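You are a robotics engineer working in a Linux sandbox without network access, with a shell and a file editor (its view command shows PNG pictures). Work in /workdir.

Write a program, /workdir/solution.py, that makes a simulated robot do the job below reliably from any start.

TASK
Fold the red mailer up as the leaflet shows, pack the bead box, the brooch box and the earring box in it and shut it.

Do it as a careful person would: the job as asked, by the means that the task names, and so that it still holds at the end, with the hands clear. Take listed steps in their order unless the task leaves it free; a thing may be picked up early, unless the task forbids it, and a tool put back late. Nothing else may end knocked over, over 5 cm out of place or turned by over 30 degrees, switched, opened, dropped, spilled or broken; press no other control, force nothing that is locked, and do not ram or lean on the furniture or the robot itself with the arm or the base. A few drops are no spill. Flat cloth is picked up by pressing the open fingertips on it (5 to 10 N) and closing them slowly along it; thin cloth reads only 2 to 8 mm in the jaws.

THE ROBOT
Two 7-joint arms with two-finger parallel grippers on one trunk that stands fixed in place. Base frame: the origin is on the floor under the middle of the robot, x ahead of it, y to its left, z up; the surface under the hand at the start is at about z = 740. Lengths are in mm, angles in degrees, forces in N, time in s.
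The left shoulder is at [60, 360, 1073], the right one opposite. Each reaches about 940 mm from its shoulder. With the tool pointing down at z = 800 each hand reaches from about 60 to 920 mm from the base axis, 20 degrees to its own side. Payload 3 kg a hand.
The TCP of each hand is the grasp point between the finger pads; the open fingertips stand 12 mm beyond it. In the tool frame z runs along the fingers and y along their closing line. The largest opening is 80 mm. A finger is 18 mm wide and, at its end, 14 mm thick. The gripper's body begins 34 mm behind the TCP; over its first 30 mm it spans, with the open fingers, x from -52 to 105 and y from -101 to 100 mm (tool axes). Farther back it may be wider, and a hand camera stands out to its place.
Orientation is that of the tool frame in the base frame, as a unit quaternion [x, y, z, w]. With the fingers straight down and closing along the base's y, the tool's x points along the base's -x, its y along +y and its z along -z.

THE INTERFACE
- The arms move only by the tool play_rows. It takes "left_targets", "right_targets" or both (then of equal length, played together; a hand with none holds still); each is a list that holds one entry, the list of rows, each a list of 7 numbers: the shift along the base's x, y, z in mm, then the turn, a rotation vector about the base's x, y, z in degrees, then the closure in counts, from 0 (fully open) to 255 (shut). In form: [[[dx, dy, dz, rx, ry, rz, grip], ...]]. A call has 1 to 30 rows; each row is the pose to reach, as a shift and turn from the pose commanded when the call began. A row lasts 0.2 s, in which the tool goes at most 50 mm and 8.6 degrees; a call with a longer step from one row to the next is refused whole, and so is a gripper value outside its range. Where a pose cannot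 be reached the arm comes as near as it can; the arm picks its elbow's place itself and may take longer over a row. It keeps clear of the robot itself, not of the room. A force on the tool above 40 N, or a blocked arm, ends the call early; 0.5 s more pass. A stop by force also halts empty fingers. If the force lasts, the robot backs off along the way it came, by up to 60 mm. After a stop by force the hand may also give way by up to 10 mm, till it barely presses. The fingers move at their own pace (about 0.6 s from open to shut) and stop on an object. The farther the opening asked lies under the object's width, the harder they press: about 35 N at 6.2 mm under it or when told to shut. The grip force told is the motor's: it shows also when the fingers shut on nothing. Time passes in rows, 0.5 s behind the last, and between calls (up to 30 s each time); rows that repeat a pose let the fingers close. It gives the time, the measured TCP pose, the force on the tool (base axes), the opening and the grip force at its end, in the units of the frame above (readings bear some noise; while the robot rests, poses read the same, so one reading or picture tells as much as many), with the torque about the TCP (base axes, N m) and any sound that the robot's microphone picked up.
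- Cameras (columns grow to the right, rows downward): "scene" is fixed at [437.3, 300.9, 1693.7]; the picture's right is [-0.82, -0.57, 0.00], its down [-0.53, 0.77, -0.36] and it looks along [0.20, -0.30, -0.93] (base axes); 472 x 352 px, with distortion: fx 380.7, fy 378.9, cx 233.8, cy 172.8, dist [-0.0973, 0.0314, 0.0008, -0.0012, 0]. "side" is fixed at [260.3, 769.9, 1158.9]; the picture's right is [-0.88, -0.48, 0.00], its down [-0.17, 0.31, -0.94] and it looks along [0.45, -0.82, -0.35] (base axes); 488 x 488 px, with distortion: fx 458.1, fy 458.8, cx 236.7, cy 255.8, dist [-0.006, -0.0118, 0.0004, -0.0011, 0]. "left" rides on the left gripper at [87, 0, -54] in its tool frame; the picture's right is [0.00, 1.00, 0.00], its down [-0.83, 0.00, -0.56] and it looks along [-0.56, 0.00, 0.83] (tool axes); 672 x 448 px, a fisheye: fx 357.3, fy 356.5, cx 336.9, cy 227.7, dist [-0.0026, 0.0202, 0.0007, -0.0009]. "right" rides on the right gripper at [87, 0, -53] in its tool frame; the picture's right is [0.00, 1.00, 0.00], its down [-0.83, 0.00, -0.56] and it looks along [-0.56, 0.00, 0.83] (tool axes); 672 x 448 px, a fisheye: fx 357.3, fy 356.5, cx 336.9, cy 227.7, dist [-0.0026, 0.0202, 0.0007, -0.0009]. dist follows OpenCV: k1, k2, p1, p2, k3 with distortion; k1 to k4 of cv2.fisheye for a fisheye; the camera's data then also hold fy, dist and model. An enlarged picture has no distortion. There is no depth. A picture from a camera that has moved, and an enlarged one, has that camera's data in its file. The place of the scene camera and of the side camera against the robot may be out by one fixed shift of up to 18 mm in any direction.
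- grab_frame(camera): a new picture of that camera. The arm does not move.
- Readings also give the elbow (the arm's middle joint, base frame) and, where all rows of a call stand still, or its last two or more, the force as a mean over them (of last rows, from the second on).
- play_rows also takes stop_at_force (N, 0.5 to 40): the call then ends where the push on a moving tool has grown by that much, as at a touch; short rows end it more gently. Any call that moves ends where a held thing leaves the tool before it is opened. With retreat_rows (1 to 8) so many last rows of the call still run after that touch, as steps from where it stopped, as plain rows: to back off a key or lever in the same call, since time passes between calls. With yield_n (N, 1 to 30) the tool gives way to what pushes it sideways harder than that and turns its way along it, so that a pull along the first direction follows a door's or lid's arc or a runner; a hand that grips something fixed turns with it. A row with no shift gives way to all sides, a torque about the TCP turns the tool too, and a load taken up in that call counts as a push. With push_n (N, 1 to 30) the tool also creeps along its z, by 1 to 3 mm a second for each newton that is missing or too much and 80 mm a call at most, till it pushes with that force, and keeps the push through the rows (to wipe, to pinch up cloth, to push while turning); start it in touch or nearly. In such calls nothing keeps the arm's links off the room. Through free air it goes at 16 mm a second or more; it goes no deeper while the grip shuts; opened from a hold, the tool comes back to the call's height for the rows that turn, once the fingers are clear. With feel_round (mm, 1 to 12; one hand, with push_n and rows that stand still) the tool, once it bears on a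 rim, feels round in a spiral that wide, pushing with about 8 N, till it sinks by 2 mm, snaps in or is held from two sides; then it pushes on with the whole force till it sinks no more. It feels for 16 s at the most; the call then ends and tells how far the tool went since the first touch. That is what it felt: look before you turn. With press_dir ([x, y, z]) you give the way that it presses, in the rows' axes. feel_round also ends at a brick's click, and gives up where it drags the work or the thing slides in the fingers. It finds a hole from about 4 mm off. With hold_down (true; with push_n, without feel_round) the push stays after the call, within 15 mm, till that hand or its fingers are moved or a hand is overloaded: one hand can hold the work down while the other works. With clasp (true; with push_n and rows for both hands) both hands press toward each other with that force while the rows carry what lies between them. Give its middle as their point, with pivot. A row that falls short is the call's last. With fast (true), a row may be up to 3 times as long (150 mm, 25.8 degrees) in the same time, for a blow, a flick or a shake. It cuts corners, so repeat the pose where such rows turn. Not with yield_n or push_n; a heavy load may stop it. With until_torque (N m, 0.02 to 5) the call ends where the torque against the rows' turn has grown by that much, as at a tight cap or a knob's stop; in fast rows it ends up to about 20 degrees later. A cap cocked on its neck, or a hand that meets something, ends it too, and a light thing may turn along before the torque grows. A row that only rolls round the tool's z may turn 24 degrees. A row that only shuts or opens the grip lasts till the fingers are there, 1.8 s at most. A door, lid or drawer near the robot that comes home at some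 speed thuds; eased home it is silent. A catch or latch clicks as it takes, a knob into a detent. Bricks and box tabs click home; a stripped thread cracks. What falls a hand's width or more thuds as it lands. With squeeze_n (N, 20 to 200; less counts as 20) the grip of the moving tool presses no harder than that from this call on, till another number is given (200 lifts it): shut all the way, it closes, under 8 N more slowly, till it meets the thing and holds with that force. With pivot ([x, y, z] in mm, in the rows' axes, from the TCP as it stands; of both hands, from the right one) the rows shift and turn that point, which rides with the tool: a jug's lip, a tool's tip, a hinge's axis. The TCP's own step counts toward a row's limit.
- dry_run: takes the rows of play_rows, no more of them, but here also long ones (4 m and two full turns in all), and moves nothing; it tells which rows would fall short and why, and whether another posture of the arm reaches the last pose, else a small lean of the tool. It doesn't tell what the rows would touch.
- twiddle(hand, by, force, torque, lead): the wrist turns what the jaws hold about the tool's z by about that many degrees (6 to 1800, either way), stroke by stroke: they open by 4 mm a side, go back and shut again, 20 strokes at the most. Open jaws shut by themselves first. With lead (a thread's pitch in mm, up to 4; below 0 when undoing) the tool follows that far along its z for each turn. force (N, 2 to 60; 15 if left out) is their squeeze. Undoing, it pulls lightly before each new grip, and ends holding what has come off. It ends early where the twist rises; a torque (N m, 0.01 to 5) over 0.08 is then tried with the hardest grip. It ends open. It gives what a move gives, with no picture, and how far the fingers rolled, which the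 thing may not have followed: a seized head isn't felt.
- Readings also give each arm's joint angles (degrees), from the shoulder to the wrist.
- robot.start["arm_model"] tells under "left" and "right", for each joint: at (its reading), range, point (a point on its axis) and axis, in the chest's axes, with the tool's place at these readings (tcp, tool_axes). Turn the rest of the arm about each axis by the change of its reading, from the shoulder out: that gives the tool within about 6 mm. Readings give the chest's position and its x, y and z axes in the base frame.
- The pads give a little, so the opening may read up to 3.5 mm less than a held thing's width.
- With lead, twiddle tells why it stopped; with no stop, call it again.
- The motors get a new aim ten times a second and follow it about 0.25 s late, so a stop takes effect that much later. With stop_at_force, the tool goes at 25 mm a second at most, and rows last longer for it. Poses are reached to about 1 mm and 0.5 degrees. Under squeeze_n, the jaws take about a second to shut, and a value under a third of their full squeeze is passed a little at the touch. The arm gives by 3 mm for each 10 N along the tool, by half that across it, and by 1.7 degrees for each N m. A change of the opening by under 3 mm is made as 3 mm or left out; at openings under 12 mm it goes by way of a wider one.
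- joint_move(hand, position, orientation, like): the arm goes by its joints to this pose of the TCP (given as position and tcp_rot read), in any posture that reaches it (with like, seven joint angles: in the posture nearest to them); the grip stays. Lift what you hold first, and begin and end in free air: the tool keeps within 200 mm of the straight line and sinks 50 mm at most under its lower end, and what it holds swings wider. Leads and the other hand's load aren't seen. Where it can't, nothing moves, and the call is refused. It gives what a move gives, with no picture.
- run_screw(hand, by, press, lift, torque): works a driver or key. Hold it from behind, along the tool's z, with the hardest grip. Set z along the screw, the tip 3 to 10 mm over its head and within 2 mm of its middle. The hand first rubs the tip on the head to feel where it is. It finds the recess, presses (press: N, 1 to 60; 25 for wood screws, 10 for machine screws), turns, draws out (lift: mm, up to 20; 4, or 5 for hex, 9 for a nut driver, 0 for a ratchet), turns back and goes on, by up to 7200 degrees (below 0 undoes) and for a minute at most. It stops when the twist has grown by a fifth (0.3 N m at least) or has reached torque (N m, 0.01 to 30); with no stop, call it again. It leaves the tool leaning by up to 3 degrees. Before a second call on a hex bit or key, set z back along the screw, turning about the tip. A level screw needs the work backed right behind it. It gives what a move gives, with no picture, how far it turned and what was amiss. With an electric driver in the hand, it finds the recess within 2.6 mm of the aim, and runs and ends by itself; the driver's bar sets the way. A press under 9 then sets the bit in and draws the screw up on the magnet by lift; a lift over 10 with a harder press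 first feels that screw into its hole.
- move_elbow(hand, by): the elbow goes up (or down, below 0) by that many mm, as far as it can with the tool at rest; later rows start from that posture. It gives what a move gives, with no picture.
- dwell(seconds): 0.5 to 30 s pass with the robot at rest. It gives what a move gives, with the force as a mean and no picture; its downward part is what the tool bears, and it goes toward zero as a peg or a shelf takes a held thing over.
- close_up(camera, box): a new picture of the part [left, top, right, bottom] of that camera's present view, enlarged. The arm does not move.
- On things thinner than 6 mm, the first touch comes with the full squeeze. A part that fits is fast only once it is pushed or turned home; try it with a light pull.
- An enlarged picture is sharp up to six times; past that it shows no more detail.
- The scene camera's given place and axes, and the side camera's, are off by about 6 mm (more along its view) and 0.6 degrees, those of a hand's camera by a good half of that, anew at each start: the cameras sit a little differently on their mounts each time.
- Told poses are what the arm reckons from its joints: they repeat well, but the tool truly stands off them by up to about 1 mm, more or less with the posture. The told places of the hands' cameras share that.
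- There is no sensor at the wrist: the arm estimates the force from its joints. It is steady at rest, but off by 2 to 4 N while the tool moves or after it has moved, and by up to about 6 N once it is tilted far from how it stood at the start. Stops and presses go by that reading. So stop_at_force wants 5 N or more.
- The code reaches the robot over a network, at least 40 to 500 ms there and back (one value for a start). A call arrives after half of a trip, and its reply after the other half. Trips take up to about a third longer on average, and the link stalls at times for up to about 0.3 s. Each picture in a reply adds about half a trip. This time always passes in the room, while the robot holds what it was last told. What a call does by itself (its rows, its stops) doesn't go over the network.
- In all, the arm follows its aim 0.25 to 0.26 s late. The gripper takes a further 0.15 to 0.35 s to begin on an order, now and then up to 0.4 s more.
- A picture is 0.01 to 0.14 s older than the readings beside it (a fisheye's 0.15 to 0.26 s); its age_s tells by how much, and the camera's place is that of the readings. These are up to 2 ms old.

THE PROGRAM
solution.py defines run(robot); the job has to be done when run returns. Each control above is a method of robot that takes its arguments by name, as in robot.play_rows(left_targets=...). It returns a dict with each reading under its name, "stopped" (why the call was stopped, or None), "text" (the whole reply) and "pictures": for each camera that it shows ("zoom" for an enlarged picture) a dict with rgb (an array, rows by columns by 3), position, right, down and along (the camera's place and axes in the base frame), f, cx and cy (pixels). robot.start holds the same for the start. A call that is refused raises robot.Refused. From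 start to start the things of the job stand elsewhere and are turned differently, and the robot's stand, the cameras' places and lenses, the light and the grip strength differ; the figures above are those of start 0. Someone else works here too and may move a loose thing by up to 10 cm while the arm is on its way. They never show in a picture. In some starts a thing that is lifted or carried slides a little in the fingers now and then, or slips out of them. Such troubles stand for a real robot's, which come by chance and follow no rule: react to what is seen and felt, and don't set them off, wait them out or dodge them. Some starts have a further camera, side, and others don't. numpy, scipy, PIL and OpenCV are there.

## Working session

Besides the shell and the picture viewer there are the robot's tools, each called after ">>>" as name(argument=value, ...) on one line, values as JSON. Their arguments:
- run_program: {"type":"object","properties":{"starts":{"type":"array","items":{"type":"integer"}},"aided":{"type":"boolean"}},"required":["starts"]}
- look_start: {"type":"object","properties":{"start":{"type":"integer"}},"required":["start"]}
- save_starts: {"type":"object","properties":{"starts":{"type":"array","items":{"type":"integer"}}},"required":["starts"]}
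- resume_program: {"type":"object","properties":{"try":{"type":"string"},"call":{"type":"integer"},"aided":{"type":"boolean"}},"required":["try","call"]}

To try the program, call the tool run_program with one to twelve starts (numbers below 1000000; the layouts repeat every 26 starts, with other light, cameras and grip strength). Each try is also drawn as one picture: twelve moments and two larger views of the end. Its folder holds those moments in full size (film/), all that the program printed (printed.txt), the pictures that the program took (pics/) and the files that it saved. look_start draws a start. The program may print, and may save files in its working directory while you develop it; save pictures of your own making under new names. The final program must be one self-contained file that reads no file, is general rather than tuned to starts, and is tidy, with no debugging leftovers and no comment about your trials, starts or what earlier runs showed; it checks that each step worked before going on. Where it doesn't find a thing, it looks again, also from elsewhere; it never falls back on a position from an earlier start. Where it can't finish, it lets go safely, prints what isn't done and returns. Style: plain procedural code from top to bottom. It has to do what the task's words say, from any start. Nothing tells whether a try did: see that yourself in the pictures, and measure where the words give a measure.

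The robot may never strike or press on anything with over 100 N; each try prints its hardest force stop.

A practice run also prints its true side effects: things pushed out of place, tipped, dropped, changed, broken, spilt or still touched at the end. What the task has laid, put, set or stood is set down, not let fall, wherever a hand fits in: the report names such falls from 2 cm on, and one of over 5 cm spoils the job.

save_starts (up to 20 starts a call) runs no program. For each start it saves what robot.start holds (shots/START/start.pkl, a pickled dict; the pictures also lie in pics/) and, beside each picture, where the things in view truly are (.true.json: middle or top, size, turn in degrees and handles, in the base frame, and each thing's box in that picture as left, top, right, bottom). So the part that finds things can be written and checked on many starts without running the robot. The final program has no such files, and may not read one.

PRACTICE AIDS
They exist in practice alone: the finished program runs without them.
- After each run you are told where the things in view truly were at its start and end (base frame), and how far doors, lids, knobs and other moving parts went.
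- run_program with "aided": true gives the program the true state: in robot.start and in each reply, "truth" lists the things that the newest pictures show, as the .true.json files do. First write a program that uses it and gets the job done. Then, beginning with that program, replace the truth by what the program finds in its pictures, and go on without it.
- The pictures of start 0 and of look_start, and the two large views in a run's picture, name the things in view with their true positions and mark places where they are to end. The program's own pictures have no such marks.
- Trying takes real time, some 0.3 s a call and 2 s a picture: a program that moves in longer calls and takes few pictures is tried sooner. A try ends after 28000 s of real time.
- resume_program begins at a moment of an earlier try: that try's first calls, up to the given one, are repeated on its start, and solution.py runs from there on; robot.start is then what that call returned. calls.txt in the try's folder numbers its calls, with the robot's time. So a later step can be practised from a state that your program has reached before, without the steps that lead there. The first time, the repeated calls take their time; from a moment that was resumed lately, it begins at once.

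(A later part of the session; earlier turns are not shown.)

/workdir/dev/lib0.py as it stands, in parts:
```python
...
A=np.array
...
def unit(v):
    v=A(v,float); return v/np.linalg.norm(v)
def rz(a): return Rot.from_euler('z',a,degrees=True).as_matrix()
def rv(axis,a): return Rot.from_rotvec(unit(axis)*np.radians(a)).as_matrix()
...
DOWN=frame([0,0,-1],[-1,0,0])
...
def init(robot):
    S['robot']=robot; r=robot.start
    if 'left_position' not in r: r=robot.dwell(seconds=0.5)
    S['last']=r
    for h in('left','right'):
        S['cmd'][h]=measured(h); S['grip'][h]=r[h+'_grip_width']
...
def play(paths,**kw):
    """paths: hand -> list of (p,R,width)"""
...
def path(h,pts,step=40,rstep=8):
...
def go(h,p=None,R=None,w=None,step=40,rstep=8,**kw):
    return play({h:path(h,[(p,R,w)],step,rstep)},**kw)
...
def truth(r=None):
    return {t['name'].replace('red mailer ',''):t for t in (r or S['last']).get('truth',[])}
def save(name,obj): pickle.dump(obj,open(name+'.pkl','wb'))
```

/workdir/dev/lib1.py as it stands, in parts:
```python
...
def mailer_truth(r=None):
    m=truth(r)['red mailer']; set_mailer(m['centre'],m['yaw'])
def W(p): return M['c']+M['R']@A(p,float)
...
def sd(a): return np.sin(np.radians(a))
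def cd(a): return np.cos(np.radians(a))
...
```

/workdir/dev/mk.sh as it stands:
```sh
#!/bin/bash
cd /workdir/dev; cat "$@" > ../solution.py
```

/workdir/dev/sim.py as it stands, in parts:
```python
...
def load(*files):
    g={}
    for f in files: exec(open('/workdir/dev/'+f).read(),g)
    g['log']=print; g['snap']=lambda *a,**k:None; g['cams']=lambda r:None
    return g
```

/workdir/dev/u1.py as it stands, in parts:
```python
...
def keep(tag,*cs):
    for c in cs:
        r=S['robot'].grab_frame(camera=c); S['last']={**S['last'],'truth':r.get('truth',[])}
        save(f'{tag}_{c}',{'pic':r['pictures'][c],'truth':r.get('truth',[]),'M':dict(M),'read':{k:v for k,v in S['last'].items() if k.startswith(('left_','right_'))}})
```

```bash
cd /workdir/dev; cat > bik.py <<'E'
from kin import *
def brod(a,t):
    K=A([[0,-a[2],a[1]],[a[2],0,-a[0]],[-a[1],a[0],0]]); return np.eye(3)+np.sin(t)[:,None,None]*K+(1-np.cos(t))[:,None,None]*(K@K)
def bfk(h,q):
    m=AM[h]; n=len(q); R=np.tile(np.eye(3),(n,1,1)); t=np.tile(CH,(n,1)); pts=[];ax=[]
    for i in range(7):
        a=unit(m['axis'][i]); p=A(m['point'][i]); pts.append(R@p+t); ax.append(R@a)
        Ri=brod(a,np.radians(q[:,i]-m['at'][i])); t=t+np.einsum('nij,nj->ni',R,p-Ri@p); R=R@Ri
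    return R@A(m['tcp'])+t,R@A(m['tool_axes']).T,np.stack(pts,1),np.stack(ax,1)
def bik(h,p,R,q,it=5):
    m=AM[h]; lim=A(m['range']); mid=lim.mean(1); half=(lim[:,1]-lim[:,0])/2; q=q.copy()
    for k in range(it+1):
        p1,R1,pts,ax=bfk(h,q)
        e=np.c_[(p-p1)/300,Rot.from_matrix(R@R1.transpose(0,2,1)).as_rotvec()]
        if k==it: break
        J=np.concatenate([np.cross(ax,p1[:,None]-pts)/300,ax],2).transpose(0,2,1)
        n=np.linalg.norm(e,axis=1,keepdims=True); e=e*np.minimum(1,0.3/(n+1e-9))
        Ji=J.transpose(0,2,1)@np.linalg.inv(J@J.transpose(0,2,1)+1e-3*np.eye(6))
        s=(q-mid)/half; g=-0.15*s**7-0.01*s*A([1,0,1,0,1,0,0])
        dq=(Ji@e[...,None]+(np.eye(7)-Ji@J)@g[...,None]*(k<it-2))[...,0]
        q=np.clip(q+np.degrees(dq),lim[:,0]+2,np.minimum(lim[:,1]-2,999)); q[:,3]=np.maximum(q[:,3],29)
    return q,np.linalg.norm(e[:,:3],axis=1)*300,np.degrees(np.linalg.norm(e[:,3:],axis=1)),pts
def slack(h,p,R):
    z=R[...,2]; d=p-207*z-A([60,360 if h=='left' else -360,1073]); al=(d*z).sum(-1); pe=np.sqrt((d*d).sum(-1)-al**2)
    return 719-np.hypot(al,pe-88)
E
cat > scan.py <<'E'
from bik import *
REC=pickle.load(open('rec.pkl','rb'))
X=np.arange(470,700,30); Y=np.arange(-50,-300,-30); YAW=np.arange(-45,-141,-15)
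G=A([(x,y,a) for a in YAW for x in X for y in Y],float); Q=A([rz(a) for a in G[:,2]]); C=np.c_[G[:,:2],G[:,0]*0+740]
q={h:np.tile(AM[h]['at'],(len(G),1)).astype(float) for h in('left','right')}; out={}; last={}
for st,h,p,R in REC:
    if h in last and np.linalg.norm(p-last[h][0])<14 and np.abs(R-last[h][1]).max()<0.1: continue
    P=C+Q@p; RR=Q@R; q[h],e,er,pts=bik(h,P,RR,q[h],5 if h in last else 30); last[h]=(p,R)
    o=out.setdefault((st,h),np.zeros((4,len(G)))-[[0],[0],[999],[999]])
    if p[2]<175 or st in('tuck','shut','over') and abs(p[0])<120:
        o[0]=np.maximum(o[0],e); o[1]=np.maximum(o[1],er); o[2]=np.maximum(o[2],-slack(h,P,RR)); o[3]=np.maximum(o[3],790-pts[:,5,2])
pickle.dump((G,X,Y,YAW,out),open('scan.pkl','wb'))
E
time python3 scan.py; cat > scan2.py <<'E'
import pickle,numpy as np
G,X,Y,YAW,out=pickle.load(open('scan.pkl','rb'))
for k,o in out.items():
    bad=(o[0]>4)|(o[1]>2.5); far=o[2]>-8
    if not (bad|far).any(): continue
    print(k,'   yaw',YAW.tolist()); ch=np.where(far,'r',np.where(bad,'j','.')).reshape(len(YAW),len(X),len(Y))
    for i in range(len(X))[::-1]: print(X[i],'  '.join(''.join(ch[a,i]) for a in range(len(YAW))))
print(Y)
E
python3 scan2.py
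```

```text
('lift', 'right')    yaw [-45, -60, -75, -90, -105, -120, -135]
680 rrrrrrrrr  .........  .........  .........  .........  .........  .........
650 r........  .........  .........  .........  .........  .........  .........
620 .........  .........  .........  .........  .........  .........  .........
590 .........  .........  .........  .........  .........  .........  .........
560 .........  .........  .........  .........  .........  .........  .........
530 .........  .........  .........  .........  .........  .........  .........
500 .........  .........  .........  .........  .........  .........  .........
470 .........  .........  .........  .........  .........  .........  .........
('lift', 'left')    yaw [-45, -60, -75, -90, -105, -120, -135]
680 .....rrrr  .......rr  ........r  .........  .........  .........  .jjjjjjjj
650 .....rrrr  .......rr  .........  .........  .........  .........  ......jjj
620 ......rrr  ........r  .........  .........  .........  .........  .......jj
590 .......rr  ........r  .........  .........  .........  .........  .........
560 .......rr  .........  .........  .........  .........  .........  .........
530 ........r  .........  .........  .........  .........  .........  .........
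500 ........r  .........  .........  .........  .........  .........  .........
470 ........r  .........  .........  .........  .........  .........  .........
('carry', 'left')    yaw [-45, -60, -75, -90, -105, -120, -135]
680 .....rrrr  .......rr  .........  .........  .........  .........  .jjjjjjjj
650 ......rrr  ........r  .........  .........  .........  .........  ......jjj
620 .......rr  .........  .........  .........  .........  .........  .......jj
590 .......rr  .........  .........  .........  .........  .........  .........
560 ........r  .........  .........  jjj......  j........  .........  .........
530 ........r  .........  .........  .........  jjj......  .........  .........
500 .........  .........  .........  .........  jjjj.....  .........  .........
470 .........  .........  .........  .........  jjjjj....  jjj......  .........
('carry', 'right')    yaw [-45, -60, -75, -90, -105, -120, -135]
680 rrrrrrrrr  rrrrrrrrr  .........  .........  .........  .........  .........
650 rrrrrrrrr  rrrrrrrrr  .........  .........  .........  .........  .........
620 rrrrrrrrr  .........  .........  .........  .........  .........  .........
590 rrr...rrr  .........  .........  .........  .........  .........  .........
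560 .........  .........  .........  .........  .........  .........  .........
530 .........  .........  .........  .........  .........  .........  .........
500 .........  .........  .........  .........  .........  .........  .........
470 .........  .........  .........  .........  .........  .........  .........
('back', 'right')    yaw [-45, -60, -75, -90, -105, -120, -135]
680 rrrrrrrrr  rrrrrrrrr  rrrrrrrrr  .....rrrr  .........  .........  .........
650 rrrrrrrrr  rrrrrrrrr  rrrrrrrrr  ........r  .........  .........  .........
620 rrrrrrrrr  rrrrrrrrr  rrrrrrrrr  .........  .........  .........  .........
590 rrrrrrrrr  rrrrrrrrr  .......rr  .........  .........  .........  .........
560 rrrrrrrrr  rrrrrrrrr  .........  .........  .........  .........  .........
530 rrrrrrrrr  ........r  .........  .........  .........  .........  .........
500 rrrrrrrrr  .........  .........  .........  .........  .........  .........
470 .........  .........  .........  .........  .........  .........  .........
('back', 'left')    yaw [-45, -60, -75, -90, -105, -120, -135]
680 .......rr  .......rr  .....rrrr  ..rrrrrrr  rrrrrrrrr  rrrrrrrrr  rrrrrrrrr
650 ........r  ........r  ......rrr  ....rrrrr  ..rrrrrrr  rrrrrrrrr  rrrrrrrrr
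620 ........r  .........  ........r  j.....rrr  ....rrrrr  ..rrrrrrr  rrrrrrrrr
590 .........  .........  .........  j......rr  jjj..rrrr  ...rrrrrr  ..rrrrrrr
560 .........  .........  .........  j.......r  jjj...rrr  .....rrrr  ...rrrrrr
530 .........  .........  .........  jjj......  jjjj....r  ......rrr  ....rrrrr
500 .........  .........  .j.......  jjj..j...  jjjj.....  .......rr  .....rrrr
470 .........  .........  .........  jj.......  jjjjj..j.  jjjjj.j.r  j.....rrr
('over', 'left')    yaw [-45, -60, -75, -90, -105, -120, -135]
680 jjjjj..rr  .........  .........  .........  ........r  rrrrrrrrr  rrrrrrrrr
650 jjjjj...r  .........  .........  .........  .........  ....rrrrr  rrrrrrrrr
620 jjjjjj..r  .........  .........  .........  .........  ......rrr  rrrrrrrrr
590 jjjjjjj..  jjjjjjjj.  .........  .........  .........  ........r  .rrrrrrrr
560 jj..jjj..  jjjjjjjjj  .........  .........  .........  .........  ....rrrrr
530 jj.......  jjjjjjjjj  .........  .........  .........  .........  ......rrr
500 jj......j  jjjjjjjjj  jj.......  .....j...  .j.......  .........  ........r
470 jj......j  jjjjjjjjj  jjj......  jjj......  .......j.  .........  .........
('over', 'right')    yaw [-45, -60, -75, -90, -105, -120, -135]
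680 rrrrrrrrr  rrrrrrrrr  rrrrrrrrr  rrrrrrrrr  rrrrrrrrr  rrrrrrrrr  .........
650 rrrrrrrrr  rrrrrrrrr  rrrrrrrrr  rrrrrrrrr  rrrrrrrrr  .........  .........
620 rrrrrrrrr  rrrrrrrrr  rrrrrrrrr  rrrrrrrrr  r........  .........  .........
590 rrrrrrrrr  rrrrrrrrr  rrrrr...r  rr.......  .........  .........  .........
560 rrrrrrrrr  rrrrrrrrr  rr.......  .........  .........  .........  .........
530 rrrrrrrrr  r.......r  .........  .........  ....j....  .........  .........
500 rrrrrrrrr  .........  .........  ........j  .......jj  ........j  .jjjjjj..
470 .........  .........  .....jjjj  .....jjjj  .....jjjj  .jj..jjjj  jjjjjjjjj
('ears', 'right')    yaw [-45, -60, -75, -90, -105, -120, -135]
680 rrrrrrrrr  rrrrrrrrr  j.......r  .........  .........  .........  jjjjjjj..
650 rrrrrrrrr  rrrrrrrrr  .........  .........  .........  j........  jjjjjjjj.
620 rrrrrrrrr  ......rrr  .........  .........  .........  jj.......  jjjjjjjj.
590 rrrrrrrrr  .........  .........  .........  .........  jjj......  jjjjjjjjj
560 ....rrrrr  .........  .........  .........  .........  jjjj.....  jjjjjjjjj
530 .........  .........  .........  .........  .........  jjjj.....  jjjjjjjj.
500 .........  .........  .........  .........  .........  jjjjj....  jjjjjjjjj
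470 .........  .........  .........  .........  ........j  jjjjj...j  jjjjjjjjj
('ears', 'left')    yaw [-45, -60, -75, -90, -105, -120, -135]
680 jjjjjjjjj  jjjjj....  .........  .........  .....rrrr  rrrrrrrrr  rrrrrrrrr
650 jjjjjjjjj  jjjjjjj..  .........  .........  ........r  rrrrrrrrr  rrrrrrrrr
620 jjjjjjjjj  jjjjjjj..  .........  .........  .........  ..rrrrrrr  rrrrrrrrr
590 jjjjjjjjj  jjjjjjjj.  .....jj..  .........  .........  ......rrr  rrrrrrrrr
560 jjjjjjjjj  jjjjjjjjj  ..jjjjjj.  .........  .........  ........r  rrrrrrrrr
530 jjjjjjjjj  jjjjjjjjj  jjjjjjjjj  .........  .........  .........  ...rrrrrr
500 jjjjjjjjj  jjjjjjjjj  jjjjjjjjj  .....j...  .j.......  .........  .....rrrr
470 jjjjjjjjj  jjjjjjjjj  jjjjjjjjj  .........  .......j.  .........  .......rr
('wall1', 'left')    yaw [-45, -60, -75, -90, -105, -120, -135]
680 jjjjjjjjj  ....j....  .........  .........  .........  rrrrrrrrr  rrrrrrrrr
650 jjjjjjjjj  ..jjjjj..  .........  .........  .........  ..rrrrrrr  rrrrrrrrr
620 jjjjjjjjj  jjjjjjj..  .........  .........  .........  ......rrr  rrrrrrrrr
590 jjjjjjjjj  jjjjjjjj.  .........  .........  .........  ........r  rrrrrrrrr
560 jjjjjjjjj  jjjjjjjjj  .........  .........  .........  .........  ..rrrrrrr
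530 jjjjjjjjj  jjjjjjjjj  .........  .........  .........  .........  .....rrrr
500 jjjjjjjjj  jjjjjjjjj  jj...jjjj  .....j...  .j.......  .........  ........r
470 jjjjjjjjj  jjjjjjjjj  jj.jjjjjj  .........  .......j.  .........  .........
('wall1', 'right')    yaw [-45, -60, -75, -90, -105, -120, -135]
680 rrrrrrrrr  rrrrrrrrr  j.....rrr  .........  .........  .........  jjjjj....
650 rrrrrrrrr  rrrrrrrrr  ........r  .........  .........  jj.......  jjjjjj...
620 rrrrrrrrr  ..rrrrrrr  .........  .........  .........  .........  jjjjjjjj.
590 rrrrrrrrr  .....rrrr  .........  .........  .........  jj.......  jjjjjjjj.
560 rrrrrrrrr  ........r  .........  .........  .........  jjjj.....  jjjjjjjjj
530 .rrrrrrrr  .........  .........  .........  .........  jjjjj....  jjjjjjjjj
500 ......rrr  .........  .........  .........  .........  jjjjjj...  jjjjjjjjj
470 .........  .........  .........  .........  j........  jjjjjjj..  jjjjjjjjj
('wall-1', 'right')    yaw [-45, -60, -75, -90, -105, -120, -135]
680 jjjjjjjjj  ..jjjjjjj  j........  .........  .........  .........  jjjjj....
650 jjjjjjjjj  .....jjj.  .........  .........  .........  .j.......  jjjjj....
620 jjj...jjj  .......jj  .........  .........  .........  .........  jjjj.....
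590 .jjjj....  .........  .........  .........  .........  .........  jjj......
560 ........j  .........  .........  .........  .........  .........  jj.......
530 .........  .........  .........  .........  .........  .........  jj......j
500 .........  .........  .........  .........  .........  .....jjjj  jjj....jj
470 .........  .........  .........  .........  ....jjjjj  ....jjj.j  jjj.jjjjj
('wall-1', 'left')    yaw [-45, -60, -75, -90, -105, -120, -135]
680 .jjjjjjrr  .......rr  .......rr  ......rrr  ......rrr  rrrrrrrrr  rrrrrrrrr
650 jjjjjjjjr  ........r  ........r  .......rr  .......rr  rrrrrrrrr  rrrrrrrrr
620 jjjjjjjjj  .........  .........  ........r  ........r  ......rrr  rrrrrrrrr
590 jjjjjjjjj  jj......j  .........  .........  .........  ........r  rrrrrrrrr
560 jjjjjjjjj  jjjj...jj  .........  .........  .........  .........  rrrrrrrrr
530 jjjjjjjjj  jjjj.jjjj  .........  .........  .........  .........  ..rrrrrrr
500 jjjjjjjjj  jjjjjjjjj  ..jj.....  .....j...  .j.......  .........  ......rrr
470 jjjjjjjjj  jjjjjjjjj  jjjjjj...  .........  .......j.  .........  .........
('pack', 'left')    yaw [-45, -60, -75, -90, -105, -120, -135]
680 ...rrrrrr  ...rrrrrr  ...rrrrrr  ...rrrrrr  ...rrrrrr  ....rrrrr  jjjrrrrrr
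650 ....rrrrr  ....rrrrr  ....rrrrr  ....rrrrr  .....rrrr  .....rrrr  jjjjjrrrr
620 .....rrrr  .....rrrr  .....rrrr  .....rrrr  ......rrr  ......rrr  jjjjjjrrr
590 jjj...rrr  jj....rrr  ......rrr  ......rrr  .......rr  .......rr  ....jjjrr
560 jj.....rr  jjj....rr  .......rr  .......rr  .......rr  ........r  ........r
530 jj......r  ..jj....r  ........r  ........r  ........r  ........r  ........r
500 jj......r  ...j....r  ...j....r  .....j...  .j.......  .........  .........
470 jj.......  ....jj...  ...jjj...  .........  .......j.  .........  .........
('tuck', 'right')    yaw [-45, -60, -75, -90, -105, -120, -135]
680 jjjjjjjjj  ..jjjjjjj  .........  .........  .........  .........  jjjjj....
650 jjjjjjjjj  .....jjj.  .........  .........  .........  .j.......  j........
620 jjj...jjj  .......jj  .........  .........  .........  .........  .........
590 .jjjj....  .........  .........  .........  .........  .........  ........j
560 ........j  .........  .........  .........  .........  ..j......  .........
530 .........  .........  .........  .........  .........  .....jj.j  .......jj
500 .........  .........  .........  .........  ...jjj...  ....jjjjj  .j...jjjj
470 .........  .........  .........  ...jjjjj.  .jjjjjjjj  ..jjjjjjj  ..jjjjjjj
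('tuck', 'left')    yaw [-45, -60, -75, -90, -105, -120, -135]
680 jjjjjjjjj  jjjjjjjjj  ..jjjjjjj  ........r  rrrrrrrrr  rrrrrrrrr  rrrrrrrrr
650 jjjjjjjjj  jjjjjjjjj  .jjjjjjjj  .......jj  rrrrrrrrr  rrrrrrrrr  rrrrrrrrr
620 jjjjjjjjj  jjjjjjjjj  jjjjjjjjj  .........  .....rrrr  rrrrrrrrr  rrrrrrrrr
590 jjjjjjjjj  jjjjjjjjj  jjjjjjjjj  .........  .......rr  rrrrrrrrr  rrrrrrrrr
560 jjjjjjjjj  jjjjjjjjj  jjjjjjjjj  ........j  .........  rrrrrrrrr  rrrrrrrrr
530 jjjjjjjjj  jjjjjjjjj  jjjjjjjjj  ......jjj  .........  ....rrrrr  rrrrrrrrr
500 jjjjjjjjj  jjjjjjjjj  jjjjjjjjj  .....jjjj  .j.......  .......rr  rrrrrrrrr
470 jjjjjjjjj  jjjjjjjjj  jjjjjjjjj  ....jjjjj  .......j.  .........  rrrrrrrrr
('shut', 'left')    yaw [-45, -60, -75, -90, -105, -120, -135]
680 ..jjjjjjj  .......jj  ........j  ........j  .......rr  rrrrrrrrr  rrrrrrrrr
650 ..jjjjjjj  ........j  ........j  .......j.  .........  rrrrrrrrr  rrrrrrrrr
620 .jjjjjjjj  ........j  .........  .........  .........  ..rrrrrrr  rrrrrrrrr
590 jjjjjjjjj  .......jj  .........  .........  .........  ......rrr  rrrrrrrrr
560 jjjjjjjjj  .......jj  .........  .........  .........  .........  rrrrrrrrr
530 jjjjjjjjj  .......jj  .........  .........  .........  .........  rrrrrrrrr
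500 jjjjjjjjj  ......jjj  .........  .....j...  .j.......  .........  .....rrrr
470 jjjjjjjjj  ....jjjjj  .........  .........  .......j.  .........  .......rr
('shut', 'right')    yaw [-45, -60, -75, -90, -105, -120, -135]
680 rrrrrrrrr  rrrrrrrrr  rrrrrrrrr  ........r  .........  .........  ..jjj.j..
650 rrrrrrrrr  rrrrrrrrr  rrrrrrrrr  .........  .........  .j.......  .....jj..
620 rrrrrrrrr  rrrrrrrrr  .....rrrr  .........  .........  .j.......  j...jj...
590 rrrrrrrrr  rrrrrrrrr  ........r  .........  .........  jj.......  j..j.....
560 rrrrrrrrr  rrrrrrrrr  .........  .........  .........  j.j......  j..j.....
530 rrrrrrrrr  .......rr  .........  .........  .........  .........  j.j.jjjj.
500 rrrrrrrrr  .........  .........  .........  .........  ...j.....  .jjjjjj..
470 ......rrr  .........  .........  .........  .........  .jj......  jjjjjjjj.
[ -50  -80 -110 -140 -170 -200 -230 -260 -290]
real	0m29.292s
user	0m29.179s
sys	0m0.304s
```

```bash
cd /workdir/dev; cat > env.py <<'E'
import sim,pickle,numpy as np
REC=pickle.load(open('rec.pkl','rb')); A=np.array
P0=np.vstack([sim.CLOUD,A([(x,s*(y+40),z) for x,y,z in sim.FING for s in(1,-1)])]); N=A(sim.CN+['fing']*(2*len(sim.FING)))
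out={}
for st,h,p,R in REC:
    Q=P0@R.T+p
    for lim in(10,28):
        m=Q[:,2]<lim
        if m.any():
            o=out.setdefault((st,h,lim),[999,-999,999,-999,set()]); q=Q[m]
            o[0]=min(o[0],q[:,0].min()); o[1]=max(o[1],q[:,0].max()); o[2]=min(o[2],q[:,1].min()); o[3]=max(o[3],q[:,1].max()); o[4]|=set(N[m])
for k,o in out.items(): print(k,np.round(o[:4]).astype(int).tolist(),sorted(map(str,o[4])))
E
python3 env.py
```

```text
('lift', 'right', 28) [42, 131, -29, 132] ['blk', 'body', 'fing']
('lift', 'right', 10) [42, 66, 8, 116] ['fing']
('lift', 'left', 10) [-44, -26, -232, -112] ['fing']
('lift', 'left', 28) [-44, -26, -232, -107] ['fing']
('carry', 'left', 28) [-84, -27, -186, -106] ['body', 'fing']
('carry', 'left', 10) [-44, -29, -120, -117] ['fing']
('carry', 'right', 10) [43, 59, 7, 116] ['fing']
('carry', 'right', 28) [42, 128, -3, 127] ['blk', 'fing']
('back', 'right', 28) [55, 183, 51, 252] ['blk', 'body', 'fing']
('back', 'right', 10) [56, 71, 98, 206] ['fing']
('back', 'left', 28) [-84, -27, -186, -100] ['body', 'fing']
('back', 'left', 10) [-44, -29, -120, -117] ['fing']
('over', 'left', 28) [-267, -175, -100, 101] ['blk', 'body', 'fing']
('over', 'left', 10) [-198, -175, -54, 54] ['fing']
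('over', 'right', 28) [-39, 83, -139, 39] ['fing']
('over', 'right', 10) [68, 83, -137, 33] ['fing']
('ears', 'right', 10) [100, 256, -132, 83] ['blk', 'fing']
('ears', 'right', 28) [70, 277, -179, 129] ['blk', 'body', 'fing']
('ears', 'left', 10) [-256, -100, -132, 83] ['blk', 'fing']
('ears', 'left', 28) [-277, -70, -178, 130] ['blk', 'body', 'fing']
('wall1', 'right', 28) [16, 320, -40, 11] ['blk', 'body', 'fing']
('wall-1', 'left', 28) [-319, -16, -37, 13] ['blk', 'body', 'fing']
('shut', 'left', 28) [-152, -144, 0, 13] ['blk']
```

```bash
cd /workdir/dev; cat > e10.py <<'E'
def eye(target,heading,dist,tilt):
    R=rz(heading)@rv([0,1,0],24-tilt)@DOWN; ray=rz(heading)@A([sd(tilt),0,-cd(tilt)])
    return A(target,float)-ray*dist-R@A([87,0,-54.]),R
def still(h,p,R):
    q=path(h,[(p,R,80)]); play({h:q+q[-1:]*2})
def run(robot):
    init(robot); mailer_truth(robot.start); save('start',{k:v for k,v in robot.start.items()})
    q={h:path(h,[(A([470,y,1070.]),DOWN,80)]) for h,y in(('left',170),('right',-230))}; play({h:v+v[-1:]*2 for h,v in q.items()})
    keep('survey','right'); keep('survey','left'); T=truth()
    go('left',A([470,330,1070.])); t=W([0,45,0])
    for k,a in enumerate(((-50,330,20),(15,330,35),(85,330,20))): still('right',*eye(t,*a)); keep(f'cal{k}','right')
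    go('right',A([430,-520,1050.]),DOWN)
    for k,a in enumerate(((-15,330,35),(-90,330,25))): still('left',*eye(t,*a)); keep(f'cal{k}','left')
    for n in('bead box','brooch box','earring box'):
        if n not in T: continue
        c=A(T[n]['centre']); a=(T[n]['yaw']+90)%180-90
        still('left',*eye(c,-15,210,28)); keep('far_'+n[:2],'left')
        if np.hypot(c[0]-60,c[1]-360)<780: still('left',c+[0,0,60],rz(a)@DOWN); keep('near_'+n[:2],'left'); go('left',c+[0,0,130])
E
./mk.sh lib0.py lib1.py u1.py e10.py
```

```text
(no output)
```

>>> run_program(starts=[12,13,18,21,25,10], aided=true)

```text
start 12: the program ran to its end; ended at 44 s after 30 calls; force stops 0; side effects: none; picture: runs/028_start12/film.png
truly, at the start (base frame, mm): red mailer middle [620.0, -257.0, 741.0], turned -82.0 degrees; bead box middle [625.0, 37.0, 754.0], turned -167.0 degrees; red mailer inside top [624.0, -256.0, 743.0], turned -82.0 degrees; brooch box middle [614.0, 115.0, 754.0], turned -172.0 degrees; earring box middle [602.0, 192.0, 754.0], turned -176.0 degrees; red mailer front wall middle [538.0, -268.0, 741.0], turned to 0.0 degrees (shut 90.0, open 0.0); red mailer left front ear middle [524.0, -161.0, 741.0], turned to -0.0 degrees (shut 90.0, open 0.0); red mailer right front ear middle [553.0, -374.0, 741.0], turned to -0.0 degrees (shut 90.0, open 0.0); red mailer left outer wall middle [603.0, -138.0, 741.0], turned to -0.0 degrees (shut 90.0, open 0.0); red mailer left wall top middle [599.0, -103.0, 741.0], turned to -0.0 degrees (shut 90.0, open 0.0); red mailer right outer wall middle [636.0, -376.0, 741.0], turned to -0.0 degrees (shut 90.0, open 0.0); narrow plywood board middle [614.0, 115.0, 743.0], turned -172.0 degrees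; red mailer left inner wall middle [594.0, -70.0, 741.0], turned to -0.0 degrees (shut 90.0, open 0.0); red mailer back wall middle [702.0, -245.0, 741.0], turned to -0.0 degrees (shut 90.0, open 0.0); red mailer right wall top middle [641.0, -410.0, 741.0], turned to -0.0 degrees (shut 90.0, open 0.0); red mailer left back ear middle [686.0, -139.0, 741.0], turned to 0.0 degrees (shut 90.0, open 0.0)
truly, at the end (base frame, mm): red mailer middle [620.0, -257.0, 741.0], turned -82.0 degrees; bead box middle [625.0, 37.0, 754.0], turned -167.0 degrees; red mailer inside top [624.0, -256.0, 743.0], turned -82.0 degrees; brooch box middle [614.0, 115.0, 754.0], turned -172.0 degrees; earring box middle [602.0, 192.0, 754.0], turned -176.0 degrees; narrow plywood board middle [614.0, 115.0, 743.0], turned -172.0 degrees; yellow clay slug middle [608.0, 445.0, 752.0], turned -90.0 degrees; green clay slug middle [552.0, 445.0, 752.0], turned -90.0 degrees; red mailer left inner wall middle [594.0, -70.0, 741.0], turned to -0.0 degrees (shut 90.0, open 0.0); mailer leaflet middle [888.0, 92.0, 873.0], turned -104.0 degrees; red mailer left wall top middle [599.0, -103.0, 741.0], turned to -0.0 degrees (shut 90.0, open 0.0); hand wheel middle [705.0, 475.0, 746.0], turned -90.0 degrees; red clay slug middle [608.0, 500.0, 752.0], turned -90.0 degrees; purple clay slug middle [552.0, 500.0, 752.0], turned -90.0 degrees; white glazed tile middle [580.0, 500.0, 743.0], turned -90.0 degrees; red mailer left outer wall middle [603.0, -138.0, 741.0], turned to -0.0 degrees (shut 90.0, open 0.0)
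truly, parts that move: red mailer front wall turns from 90 (shut) to 0 (open) degrees: 0 at the start, 0 to 0 on the way, 0 at the end; red mailer left front ear turns from 90 (shut) to 0 (open) degrees: -0 at the start, -0 to -0 on the way, -0 at the end; red mailer right front ear turns from 90 (shut) to 0 (open) degrees: -0 at the start, -0 to -0 on the way, -0 at the end; red mailer left outer wall turns from 90 (shut) to 0 (open) degrees: -0 at the start, -0 to -0 on the way, -0 at the end; red mailer left wall top turns from 90 (shut) to 0 (open) degrees: -0 at the start, -0 to -0 on the way, -0 at the end; red mailer right outer wall turns from 90 (shut) to 0 (open) degrees: -0 at the start, -0 to -0 on the way, -0 at the end; red mailer left inner wall turns from 90 (shut) to 0 (open) degrees: -0 at the start, -0 to -0 on the way, -0 at the end; red mailer back wall turns from 90 (shut) to 0 (open) degrees: -0 at the start, -0 to -0 on the way, -0 at the end

start 13: the program ran to its end; ended at 32 s after 24 calls; force stops 0; side effects: none; picture: runs/028_start13/film.png
truly, at the start (base frame, mm): red mailer middle [679.0, -242.0, 741.0], turned -121.0 degrees; bead box middle [846.0, 38.0, 754.0], turned -138.0 degrees; red mailer inside top [683.0, -244.0, 743.0], turned -121.0 degrees; brooch box middle [799.0, 101.0, 754.0], turned -143.0 degrees; earring box middle [752.0, 163.0, 754.0], turned -148.0 degrees; red mailer front wall middle [608.0, -200.0, 741.0], turned to 0.0 degrees (shut 90.0, open 0.0); red mailer right front ear middle [554.0, -293.0, 741.0], turned to -0.0 degrees (shut 90.0, open 0.0); red mailer right outer wall middle [618.0, -345.0, 741.0], turned to -0.0 degrees (shut 90.0, open 0.0); red mailer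 right wall top middle [600.0, -375.0, 741.0], turned to -0.0 degrees (shut 90.0, open 0.0); red mailer back wall middle [751.0, -285.0, 741.0], turned to -0.0 degrees (shut 90.0, open 0.0); red mailer right back ear middle [694.0, -376.0, 741.0], turned to 0.0 degrees (shut 90.0, open 0.0); red mailer right inner wall middle [583.0, -405.0, 741.0], turned to -0.0 degrees (shut 90.0, open 0.0); red mailer left front ear middle [664.0, -108.0, 741.0], turned to -0.0 degrees (shut 90.0, open 0.0); red mailer left outer wall middle [740.0, -139.0, 741.0], turned to -0.0 degrees (shut 90.0, open 0.0); red mailer left back ear middle [804.0, -191.0, 741.0], turned to 0.0 degrees (shut 90.0, open 0.0); red mailer left wall top middle [758.0, -109.0, 741.0], turned to -0.0 degrees (shut 90.0, open 0.0)
truly, at the end (base frame, mm): red mailer middle [679.0, -242.0, 741.0], turned -121.0 degrees; bead box middle [846.0, 38.0, 754.0], turned -138.0 degrees; red mailer inside top [683.0, -244.0, 743.0], turned -121.0 degrees; brooch box middle [799.0, 101.0, 754.0], turned -143.0 degrees; earring box middle [752.0, 163.0, 754.0], turned -148.0 degrees; narrow plywood board middle [799.0, 101.0, 743.0], turned -143.0 degrees; red mailer left inner wall middle [775.0, -80.0, 741.0], turned to -0.0 degrees (shut 90.0, open 0.0); mailer leaflet middle [1037.0, 111.0, 873.0], turned -90.0 degrees; red mailer left wall top middle [758.0, -109.0, 741.0], turned to -0.0 degrees (shut 90.0, open 0.0); yellow clay slug middle [708.0, 445.0, 752.0], turned -90.0 degrees; red mailer left front ear middle [664.0, -108.0, 741.0], turned to -0.0 degrees (shut 90.0, open 0.0); green clay slug middle [652.0, 445.0, 752.0], turned -90.0 degrees; red mailer left outer wall middle [740.0, -139.0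, 741.0], turned to -0.0 degrees (shut 90.0, open 0.0); hand wheel middle [805.0, 475.0, 746.0], turned -90.0 degrees; short red stroke middle [794.0, 112.0, 533.0], turned -96.0 degrees; red mailer right inner wall middle [583.0, -405.0, 741.0], turned to -0.0 degrees (shut 90.0, open 0.0)
truly, parts that move: red mailer front wall turns from 90 (shut) to 0 (open) degrees: 0 at the start, 0 to 0 on the way, 0 at the end; red mailer right front ear turns from 90 (shut) to 0 (open) degrees: -0 at the start, -0 to -0 on the way, -0 at the end; red mailer right outer wall turns from 90 (shut) to 0 (open) degrees: -0 at the start, -0 to -0 on the way, -0 at the end; red mailer right wall top turns from 90 (shut) to 0 (open) degrees: -0 at the start, -0 to -0 on the way, -0 at the end; red mailer back wall turns from 90 (shut) to 0 (open) degrees: -0 at the start, -0 to -0 on the way, -0 at the end; red mailer right back ear turns from 90 (shut) to 0 (open) degrees: 0 at the start, 0 to 0 on the way, 0 at the end; red mailer right inner wall turns from 90 (shut) to 0 (open) degrees: -0 at the start, -0 to -0 on the way, -0 at the end; red mailer left front ear turns from 90 (shut) to 0 (open) degrees: -0 at the start, -0 to -0 on the way, -0 at the end

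start 18: the program ran to its end; ended at 42 s after 27 calls; force stops 0; side effects: none; picture: runs/028_start18/film.png
truly, at the start (base frame, mm): red mailer middle [509.0, -101.0, 741.0], turned -127.0 degrees; bead box middle [732.0, 210.0, 754.0], turned 44.0 degrees; red mailer inside top [512.0, -104.0, 743.0], turned -127.0 degrees; brooch box middle [782.0, 150.0, 754.0], turned 39.0 degrees; earring box middle [831.0, 90.0, 754.0], turned 35.0 degrees; red mailer right lid wing middle [580.0, -280.0, 741.0], turned to 0.0 degrees (shut 90.0, open 0.0); red mailer lid middle [641.0, -200.0, 741.0], turned to -0.0 degrees (shut 90.0, open 0.0); red mailer right back ear middle [510.0, -236.0, 741.0], turned to 0.0 degrees (shut 90.0, open 0.0); red mailer tuck flap middle [703.0, -247.0, 741.0], turned to -0.0 degrees (shut 90.0, open 0.0); blue cloth middle [635.0, -406.0, 757.0], its own corners [[666.0, -460.0, 741.0], [755.0, -405.0, 746.0], [558.0, -382.0, 743.0], [542.0, -483.0, 741.0]], 29% lying open; red mailer back wall middle [576.0, -151.0, 741.0], turned to -0.0 degrees (shut 90.0, open 0.0); red mailer right outer wall middle [437.0, -197.0, 741.0], turned to -0.0 degrees (shut 90.0, open 0.0); red mailer right wall top middle [416.0, -225.0, 741.0], turned to -0.0 degrees (shut 90.0, open 0.0); red mailer left lid wing middle [700.0, -120.0, 741.0], turned to 0.0 degrees (shut 90.0, open 0.0); red mailer right inner wall middle [396.0, -252.0, 741.0], turned to -0.0 degrees (shut 90.0, open 0.0); red mailer left back ear middle [639.0, -64.0, 741.0], turned to 0.0 degrees (shut 90.0, open 0.0)
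truly, at the end (base frame, mm): red mailer middle [509.0, -101.0, 741.0], turned -127.0 degrees; bead box middle [732.0, 210.0, 754.0], turned 44.0 degrees; red mailer inside top [512.0, -104.0, 743.0], turned -127.0 degrees; brooch box middle [782.0, 150.0, 754.0], turned 39.0 degrees; earring box middle [831.0, 90.0, 754.0], turned 35.0 degrees; narrow plywood board middle [782.0, 150.0, 743.0], turned 39.0 degrees; red mailer left inner wall middle [622.0, 50.0, 741.0], turned to -0.0 degrees (shut 90.0, open 0.0); mailer leaflet middle [1089.0, 53.0, 873.0], turned -124.0 degrees; red mailer left wall top middle [602.0, 22.0, 741.0], turned to -0.0 degrees (shut 90.0, open 0.0); red mailer left back ear middle [639.0, -64.0, 741.0], turned to 0.0 degrees (shut 90.0, open 0.0); red mailer left lid wing middle [700.0, -120.0, 741.0], turned to 0.0 degrees (shut 90.0, open 0.0); red mailer left outer wall middle [581.0, -5.0, 741.0], turned to -0.0 degrees (shut 90.0, open 0.0); red mailer left front ear middle [508.0, 34.0, 741.0], turned to -0.0 degrees (shut 90.0, open 0.0); red mailer lid middle [641.0, -200.0, 741.0], turned to -0.0 degrees (shut 90.0, open 0.0); blue cloth middle [635.0, -406.0, 757.0], its own corners [[666.0, -460.0, 741.0], [755.0, -405.0, 746.0], [558.0, -382.0, 743.0], [542.0, -483.0, 741.0]], 29% lying open; red mailer back wall middle [576.0, -151.0, 741.0], turned to -0.0 degrees (shut 90.0, open 0.0)
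truly, parts that move: red mailer right lid wing turns from 90 (shut) to 0 (open) degrees: 0 at the start, 0 to 0 on the way, 0 at the end; red mailer lid turns from 90 (shut) to 0 (open) degrees: -0 at the start, -0 to -0 on the way, -0 at the end; red mailer right back ear turns from 90 (shut) to 0 (open) degrees: 0 at the start, 0 to 0 on the way, 0 at the end; red mailer tuck flap turns from 90 (shut) to 0 (open) degrees: -0 at the start, -0 to -0 on the way, -0 at the end; red mailer back wall turns from 90 (shut) to 0 (open) degrees: -0 at the start, -0 to -0 on the way, -0 at the end; red mailer right outer wall turns from 90 (shut) to 0 (open) degrees: -0 at the start, -0 to -0 on the way, -0 at the end; red mailer right wall top turns from 90 (shut) to 0 (open) degrees: -0 at the start, -0 to -0 on the way, -0 at the end; red mailer left lid wing turns from 90 (shut) to 0 (open) degrees: 0 at the start, 0 to 0 on the way, 0 at the end

start 21: the program ran to its end; ended at 46 s after 30 calls; force stops 0; side effects: none; picture: runs/028_start21/film.png
truly, at the start (base frame, mm): red mailer middle [652.0, -262.0, 741.0], turned -107.0 degrees; bead box middle [544.0, 178.0, 754.0], turned 46.0 degrees; red mailer inside top [655.0, -263.0, 743.0], turned -107.0 degrees; brooch box middle [596.0, 119.0, 754.0], turned 41.0 degrees; earring box middle [648.0, 60.0, 754.0], turned 37.0 degrees; narrow plywood board middle [596.0, 119.0, 743.0], turned 41.0 degrees; red mailer right front ear middle [542.0, -341.0, 741.0], turned to -0.0 degrees (shut 90.0, open 0.0); red mailer front wall middle [573.0, -238.0, 741.0], turned to 0.0 degrees (shut 90.0, open 0.0); red mailer right outer wall middle [616.0, -377.0, 741.0], turned to -0.0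 degrees (shut 90.0, open 0.0); red mailer right wall top middle [606.0, -410.0, 741.0], turned to -0.0 degrees (shut 90.0, open 0.0); red mailer right inner wall middle [596.0, -442.0, 741.0], turned to -0.0 degrees (shut 90.0, open 0.0); red mailer right back ear middle [698.0, -389.0, 741.0], turned to 0.0 degrees (shut 90.0, open 0.0); red mailer left front ear middle [605.0, -135.0, 741.0], turned to -0.0 degrees (shut 90.0, open 0.0); red mailer back wall middle [731.0, -287.0, 741.0], turned to -0.0 degrees (shut 90.0, open 0.0); mailer leaflet middle [921.0, 179.0, 873.0], turned -87.0 degrees; red mailer left outer wall middle [687.0, -147.0, 741.0], turned to -0.0 degrees (shut 90.0, open 0.0)
truly, at the end (base frame, mm): red mailer middle [652.0, -262.0, 741.0], turned -107.0 degrees; bead box middle [544.0, 178.0, 754.0], turned 46.0 degrees; red mailer inside top [655.0, -263.0, 743.0], turned -107.0 degrees; brooch box middle [596.0, 119.0, 754.0], turned 41.0 degrees; earring box middle [648.0, 60.0, 754.0], turned 37.0 degrees; narrow plywood board middle [596.0, 119.0, 743.0], turned 41.0 degrees; red mailer left inner wall middle [707.0, -82.0, 741.0], turned to -0.0 degrees (shut 90.0, open 0.0); red mailer left wall top middle [697.0, -114.0, 741.0], turned to -0.0 degrees (shut 90.0, open 0.0); red mailer left front ear middle [605.0, -135.0, 741.0], turned to -0.0 degrees (shut 90.0, open 0.0); red mailer left outer wall middle [687.0, -147.0, 741.0], turned to -0.0 degrees (shut 90.0, open 0.0); mailer leaflet middle [921.0, 179.0, 873.0], turned -87.0 degrees; red mailer left back ear middle [761.0, -183.0, 741.0], turned to 0.0 degrees (shut 90.0, open 0.0); red mailer front wall middle [573.0, -238.0, 741.0], turned to 0.0 degrees (shut 90.0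, open 0.0); red mailer right inner wall middle [596.0, -442.0, 741.0], turned to -0.0 degrees (shut 90.0, open 0.0); red mailer left lid wing middle [838.0, -215.0, 741.0], turned to 0.0 degrees (shut 90.0, open 0.0); red mailer right wall top middle [606.0, -410.0, 741.0], turned to -0.0 degrees (shut 90.0, open 0.0)
truly, parts that move: red mailer right front ear turns from 90 (shut) to 0 (open) degrees: -0 at the start, -0 to -0 on the way, -0 at the end; red mailer front wall turns from 90 (shut) to 0 (open) degrees: 0 at the start, 0 to 0 on the way, 0 at the end; red mailer right outer wall turns from 90 (shut) to 0 (open) degrees: -0 at the start, -0 to -0 on the way, -0 at the end; red mailer right wall top turns from 90 (shut) to 0 (open) degrees: -0 at the start, -0 to -0 on the way, -0 at the end; red mailer right inner wall turns from 90 (shut) to 0 (open) degrees: -0 at the start, -0 to -0 on the way, -0 at the end; red mailer right back ear turns from 90 (shut) to 0 (open) degrees: 0 at the start, 0 to 0 on the way, 0 at the end; red mailer left front ear turns from 90 (shut) to 0 (open) degrees: -0 at the start, -0 to -0 on the way, -0 at the end; red mailer back wall turns from 90 (shut) to 0 (open) degrees: -0 at the start, -0 to -0 on the way, -0 at the end

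start 25: the program ran to its end; ended at 49 s after 30 calls; force stops 0; side effects: none; picture: runs/028_start25/film.png
truly, at the start (base frame, mm): red mailer middle [627.0, -218.0, 742.0], turned -134.0 degrees; bead box middle [550.0, 104.0, 754.0], turned 83.0 degrees; red mailer inside top [630.0, -221.0, 743.0], turned -134.0 degrees; brooch box middle [627.0, 88.0, 754.0], turned 78.0 degrees; earring box middle [703.0, 72.0, 754.0], turned 74.0 degrees; red mailer right outer wall middle [543.0, -304.0, 742.0], turned to -0.0 degrees (shut 90.0, open 0.0); red mailer right wall top middle [519.0, -329.0, 742.0], turned to 0.0 degrees (shut 90.0, open 0.0); red mailer right inner wall middle [495.0, -353.0, 742.0], turned to 0.0 degrees (shut 90.0, open 0.0); red mailer right back ear middle [610.0, -352.0, 742.0], turned to -0.0 degrees (shut 90.0, open 0.0); red mailer right front ear middle [493.0, -238.0, 742.0], turned to -0.0 degrees (shut 90.0, open 0.0); narrow plywood board middle [627.0, 88.0, 743.0], turned 78.0 degrees; red mailer back wall middle [686.0, -276.0, 742.0], turned to 0.1 degrees (shut 90.0, open 0.0); red mailer right lid wing middle [675.0, -404.0, 742.0], turned to -0.0 degrees (shut 90.0, open 0.0); red mailer front wall middle [568.0, -160.0, 742.0], turned to 0.0 degrees (shut 90.0, open 0.0); red mailer lid middle [745.0, -333.0, 742.0], turned to 0.2 degrees (shut 90.0, open 0.0); mailer leaflet middle [915.0, 165.0, 873.0], turned -90.0 degrees
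truly, at the end (base frame, mm): red mailer middle [627.0, -218.0, 742.0], turned -134.0 degrees; bead box middle [550.0, 104.0, 754.0], turned 83.0 degrees; red mailer inside top [630.0, -221.0, 743.0], turned -134.0 degrees; brooch box middle [627.0, 88.0, 754.0], turned 78.0 degrees; earring box middle [703.0, 72.0, 754.0], turned 74.0 degrees; narrow plywood board middle [627.0, 88.0, 743.0], turned 78.0 degrees; red mailer left inner wall middle [759.0, -83.0, 742.0], turned to -0.0 degrees (shut 90.0, open 0.0); red mailer left front ear middle [644.0, -84.0, 742.0], turned to -0.0 degrees (shut 90.0, open 0.0); red mailer left wall top middle [735.0, -107.0, 742.0], turned to -0.0 degrees (shut 90.0, open 0.0); mailer leaflet middle [915.0, 165.0, 873.0], turned -90.0 degrees; red mailer left outer wall middle [711.0, -132.0, 742.0], turned to 0.0 degrees (shut 90.0, open 0.0); red mailer front wall middle [568.0, -160.0, 742.0], turned to 0.0 degrees (shut 90.0, open 0.0); red mailer left back ear middle [760.0, -198.0, 742.0], turned to -0.0 degrees (shut 90.0, open 0.0); red mailer right inner wall middle [495.0, -353.0, 742.0], turned to 0.0 degrees (shut 90.0, open 0.0); red mailer right wall top middle [519.0, -329.0, 742.0], turned to 0.0 degrees (shut 90.0, open 0.0); red mailer back wall middle [686.0, -276.0, 742.0], turned to 0.1 degrees (shut 90.0, open 0.0)
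truly, parts that move: red mailer right outer wall turns from 90 (shut) to 0 (open) degrees: -0 at the start, -0 to -0 on the way, -0 at the end; red mailer right wall top turns from 90 (shut) to 0 (open) degrees: 0 at the start, 0 to 0 on the way, 0 at the end; red mailer right inner wall turns from 90 (shut) to 0 (open) degrees: 0 at the start, 0 to 0 on the way, 0 at the end; red mailer right back ear turns from 90 (shut) to 0 (open) degrees: -0 at the start, -0 to -0 on the way, -0 at the end; red mailer right front ear turns from 90 (shut) to 0 (open) degrees: -0 at the start, -0 to -0 on the way, -0 at the end; red mailer back wall turns from 90 (shut) to 0 (open) degrees: 0.1 at the start, 0.1 to 0.1 on the way, 0.1 at the end; red mailer right lid wing turns from 90 (shut) to 0 (open) degrees: -0 at the start, -0 to -0 on the way, -0 at the end; red mailer front wall turns from 90 (shut) to 0 (open) degrees: 0 at the start, 0 to 0 on the way, 0 at the end

start 10: the program ran to its end; ended at 46 s after 30 calls; force stops 0; side effects: none; picture: runs/028_start10/film.png
truly, at the start (base frame, mm): red mailer middle [616.0, -138.0, 741.0], turned -35.0 degrees; bead box middle [698.0, 197.0, 754.0], turned -76.0 degrees; red mailer inside top [618.0, -135.0, 743.0], turned -35.0 degrees; brooch box middle [621.0, 184.0, 754.0], turned -80.0 degrees; earring box middle [544.0, 171.0, 754.0], turned -85.0 degrees; red mailer right front ear middle [657.0, -267.0, 741.0], turned to -0.0 degrees (shut 90.0, open 0.0); red mailer front wall middle [568.0, -206.0, 741.0], turned to 0.0 degrees (shut 90.0, open 0.0); red mailer right outer wall middle [714.0, -207.0, 741.0], turned to -0.0 degrees (shut 90.0, open 0.0); red mailer right wall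 top middle [742.0, -228.0, 741.0], turned to 0.0 degrees (shut 90.0, open 0.0); narrow plywood board middle [621.0, 184.0, 743.0], turned -80.0 degrees; red mailer right inner wall middle [770.0, -247.0, 741.0], turned to 0.0 degrees (shut 90.0, open 0.0); red mailer right back ear middle [751.0, -134.0, 741.0], turned to 0.0 degrees (shut 90.0, open 0.0); red mailer back wall middle [664.0, -70.0, 741.0], turned to -0.0 degrees (shut 90.0, open 0.0); red mailer left front ear middle [481.0, -143.0, 741.0], turned to -0.0 degrees (shut 90.0, open 0.0); red mailer left outer wall middle [518.0, -69.0, 741.0], turned to -0.0 degrees (shut 90.0, open 0.0); red mailer left lid wing middle [628.0, 54.0, 741.0], turned to 0.0 degrees (shut 90.0, open 0.0)
truly, at the end (base frame, mm): red mailer middle [616.0, -138.0, 741.0], turned -35.0 degrees; bead box middle [698.0, 197.0, 754.0], turned -76.0 degrees; red mailer inside top [618.0, -135.0, 743.0], turned -35.0 degrees; brooch box middle [621.0, 184.0, 754.0], turned -80.0 degrees; earring box middle [544.0, 171.0, 754.0], turned -85.0 degrees; narrow plywood board middle [621.0, 184.0, 743.0], turned -80.0 degrees; red mailer left lid wing middle [628.0, 54.0, 741.0], turned to 0.0 degrees (shut 90.0, open 0.0); red mailer left back ear middle [575.0, -10.0, 741.0], turned to 0.0 degrees (shut 90.0, open 0.0); red mailer left inner wall middle [461.0, -30.0, 741.0], turned to -0.0 degrees (shut 90.0, open 0.0); red mailer left wall top middle [489.0, -49.0, 741.0], turned to -0.0 degrees (shut 90.0, open 0.0); red mailer tuck flap middle [755.0, 60.0, 741.0], turned to -0.0 degrees (shut 90.0, open 0.0); red mailer left outer wall middle [518.0, -69.0, 741.0], turned to -0.0 degrees (shut 90.0, open 0.0); red mailer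 lid middle [710.0, -4.0, 741.0], turned to -0.0 degrees (shut 90.0, open 0.0); red mailer back wall middle [664.0, -70.0, 741.0], turned to -0.0 degrees (shut 90.0, open 0.0); red mailer left front ear middle [481.0, -143.0, 741.0], turned to -0.0 degrees (shut 90.0, open 0.0); red mailer right lid wing middle [792.0, -62.0, 741.0], turned to 0.0 degrees (shut 90.0, open 0.0)
truly, parts that move: red mailer right front ear turns from 90 (shut) to 0 (open) degrees: -0 at the start, -0 to -0 on the way, -0 at the end; red mailer front wall turns from 90 (shut) to 0 (open) degrees: 0 at the start, 0 to 0 on the way, 0 at the end; red mailer right outer wall turns from 90 (shut) to 0 (open) degrees: -0 at the start, -0 to -0 on the way, -0 at the end; red mailer right wall top turns from 90 (shut) to 0 (open) degrees: 0 at the start, 0 to 0 on the way, 0 at the end; red mailer right inner wall turns from 90 (shut) to 0 (open) degrees: 0 at the start, 0 to 0 on the way, 0 at the end; red mailer right back ear turns from 90 (shut) to 0 (open) degrees: 0 at the start, 0 to 0 on the way, 0 at the end; red mailer back wall turns from 90 (shut) to 0 (open) degrees: -0 at the start, -0 to -0 on the way, -0 at the end; red mailer left front ear turns from 90 (shut) to 0 (open) degrees: -0 at the start, -0 to -0 on the way, -0 at the end
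```

```bash
cd /workdir/runs; for d in $(ls | tail -6); do echo $d; cat $d/log.txt 2>/dev/null | cut -c1-220; done
```

```text
028_start10
028_start12
  ! 25.8 left hand out of reach, approached as far as the arm can: row 9 (row 9: the arm is stretched; short by 10.0 mm and 7.0 degrees)
  ! off left 27.4
028_start13
  ! 21.9 left hand out of reach, approached as far as the arm can: row 2 (row 2: the arm is stretched; short by 6.0 mm and 3.0 degrees)
  ! off left 83.1
  ! 24.7 left hand out of reach, approached as far as the arm can: row 8 (row 8: the arm is stretched; short by 39.0 mm and 1.0 degrees)
  ! off left 79.2
028_start18
028_start21
  ! 23.6 left hand out of reach, approached as far as the arm can: row 3 (row 3: the arm is stretched; short by 5.0 mm and 3.0 degrees)
  ! off left 73.5
028_start25
  ! 22.9 left hand out of reach, approached as far as the arm can: row 9 (row 9: the arm is stretched; short by 3.0 mm and 2.0 degrees)
  ! off left 20.1
```

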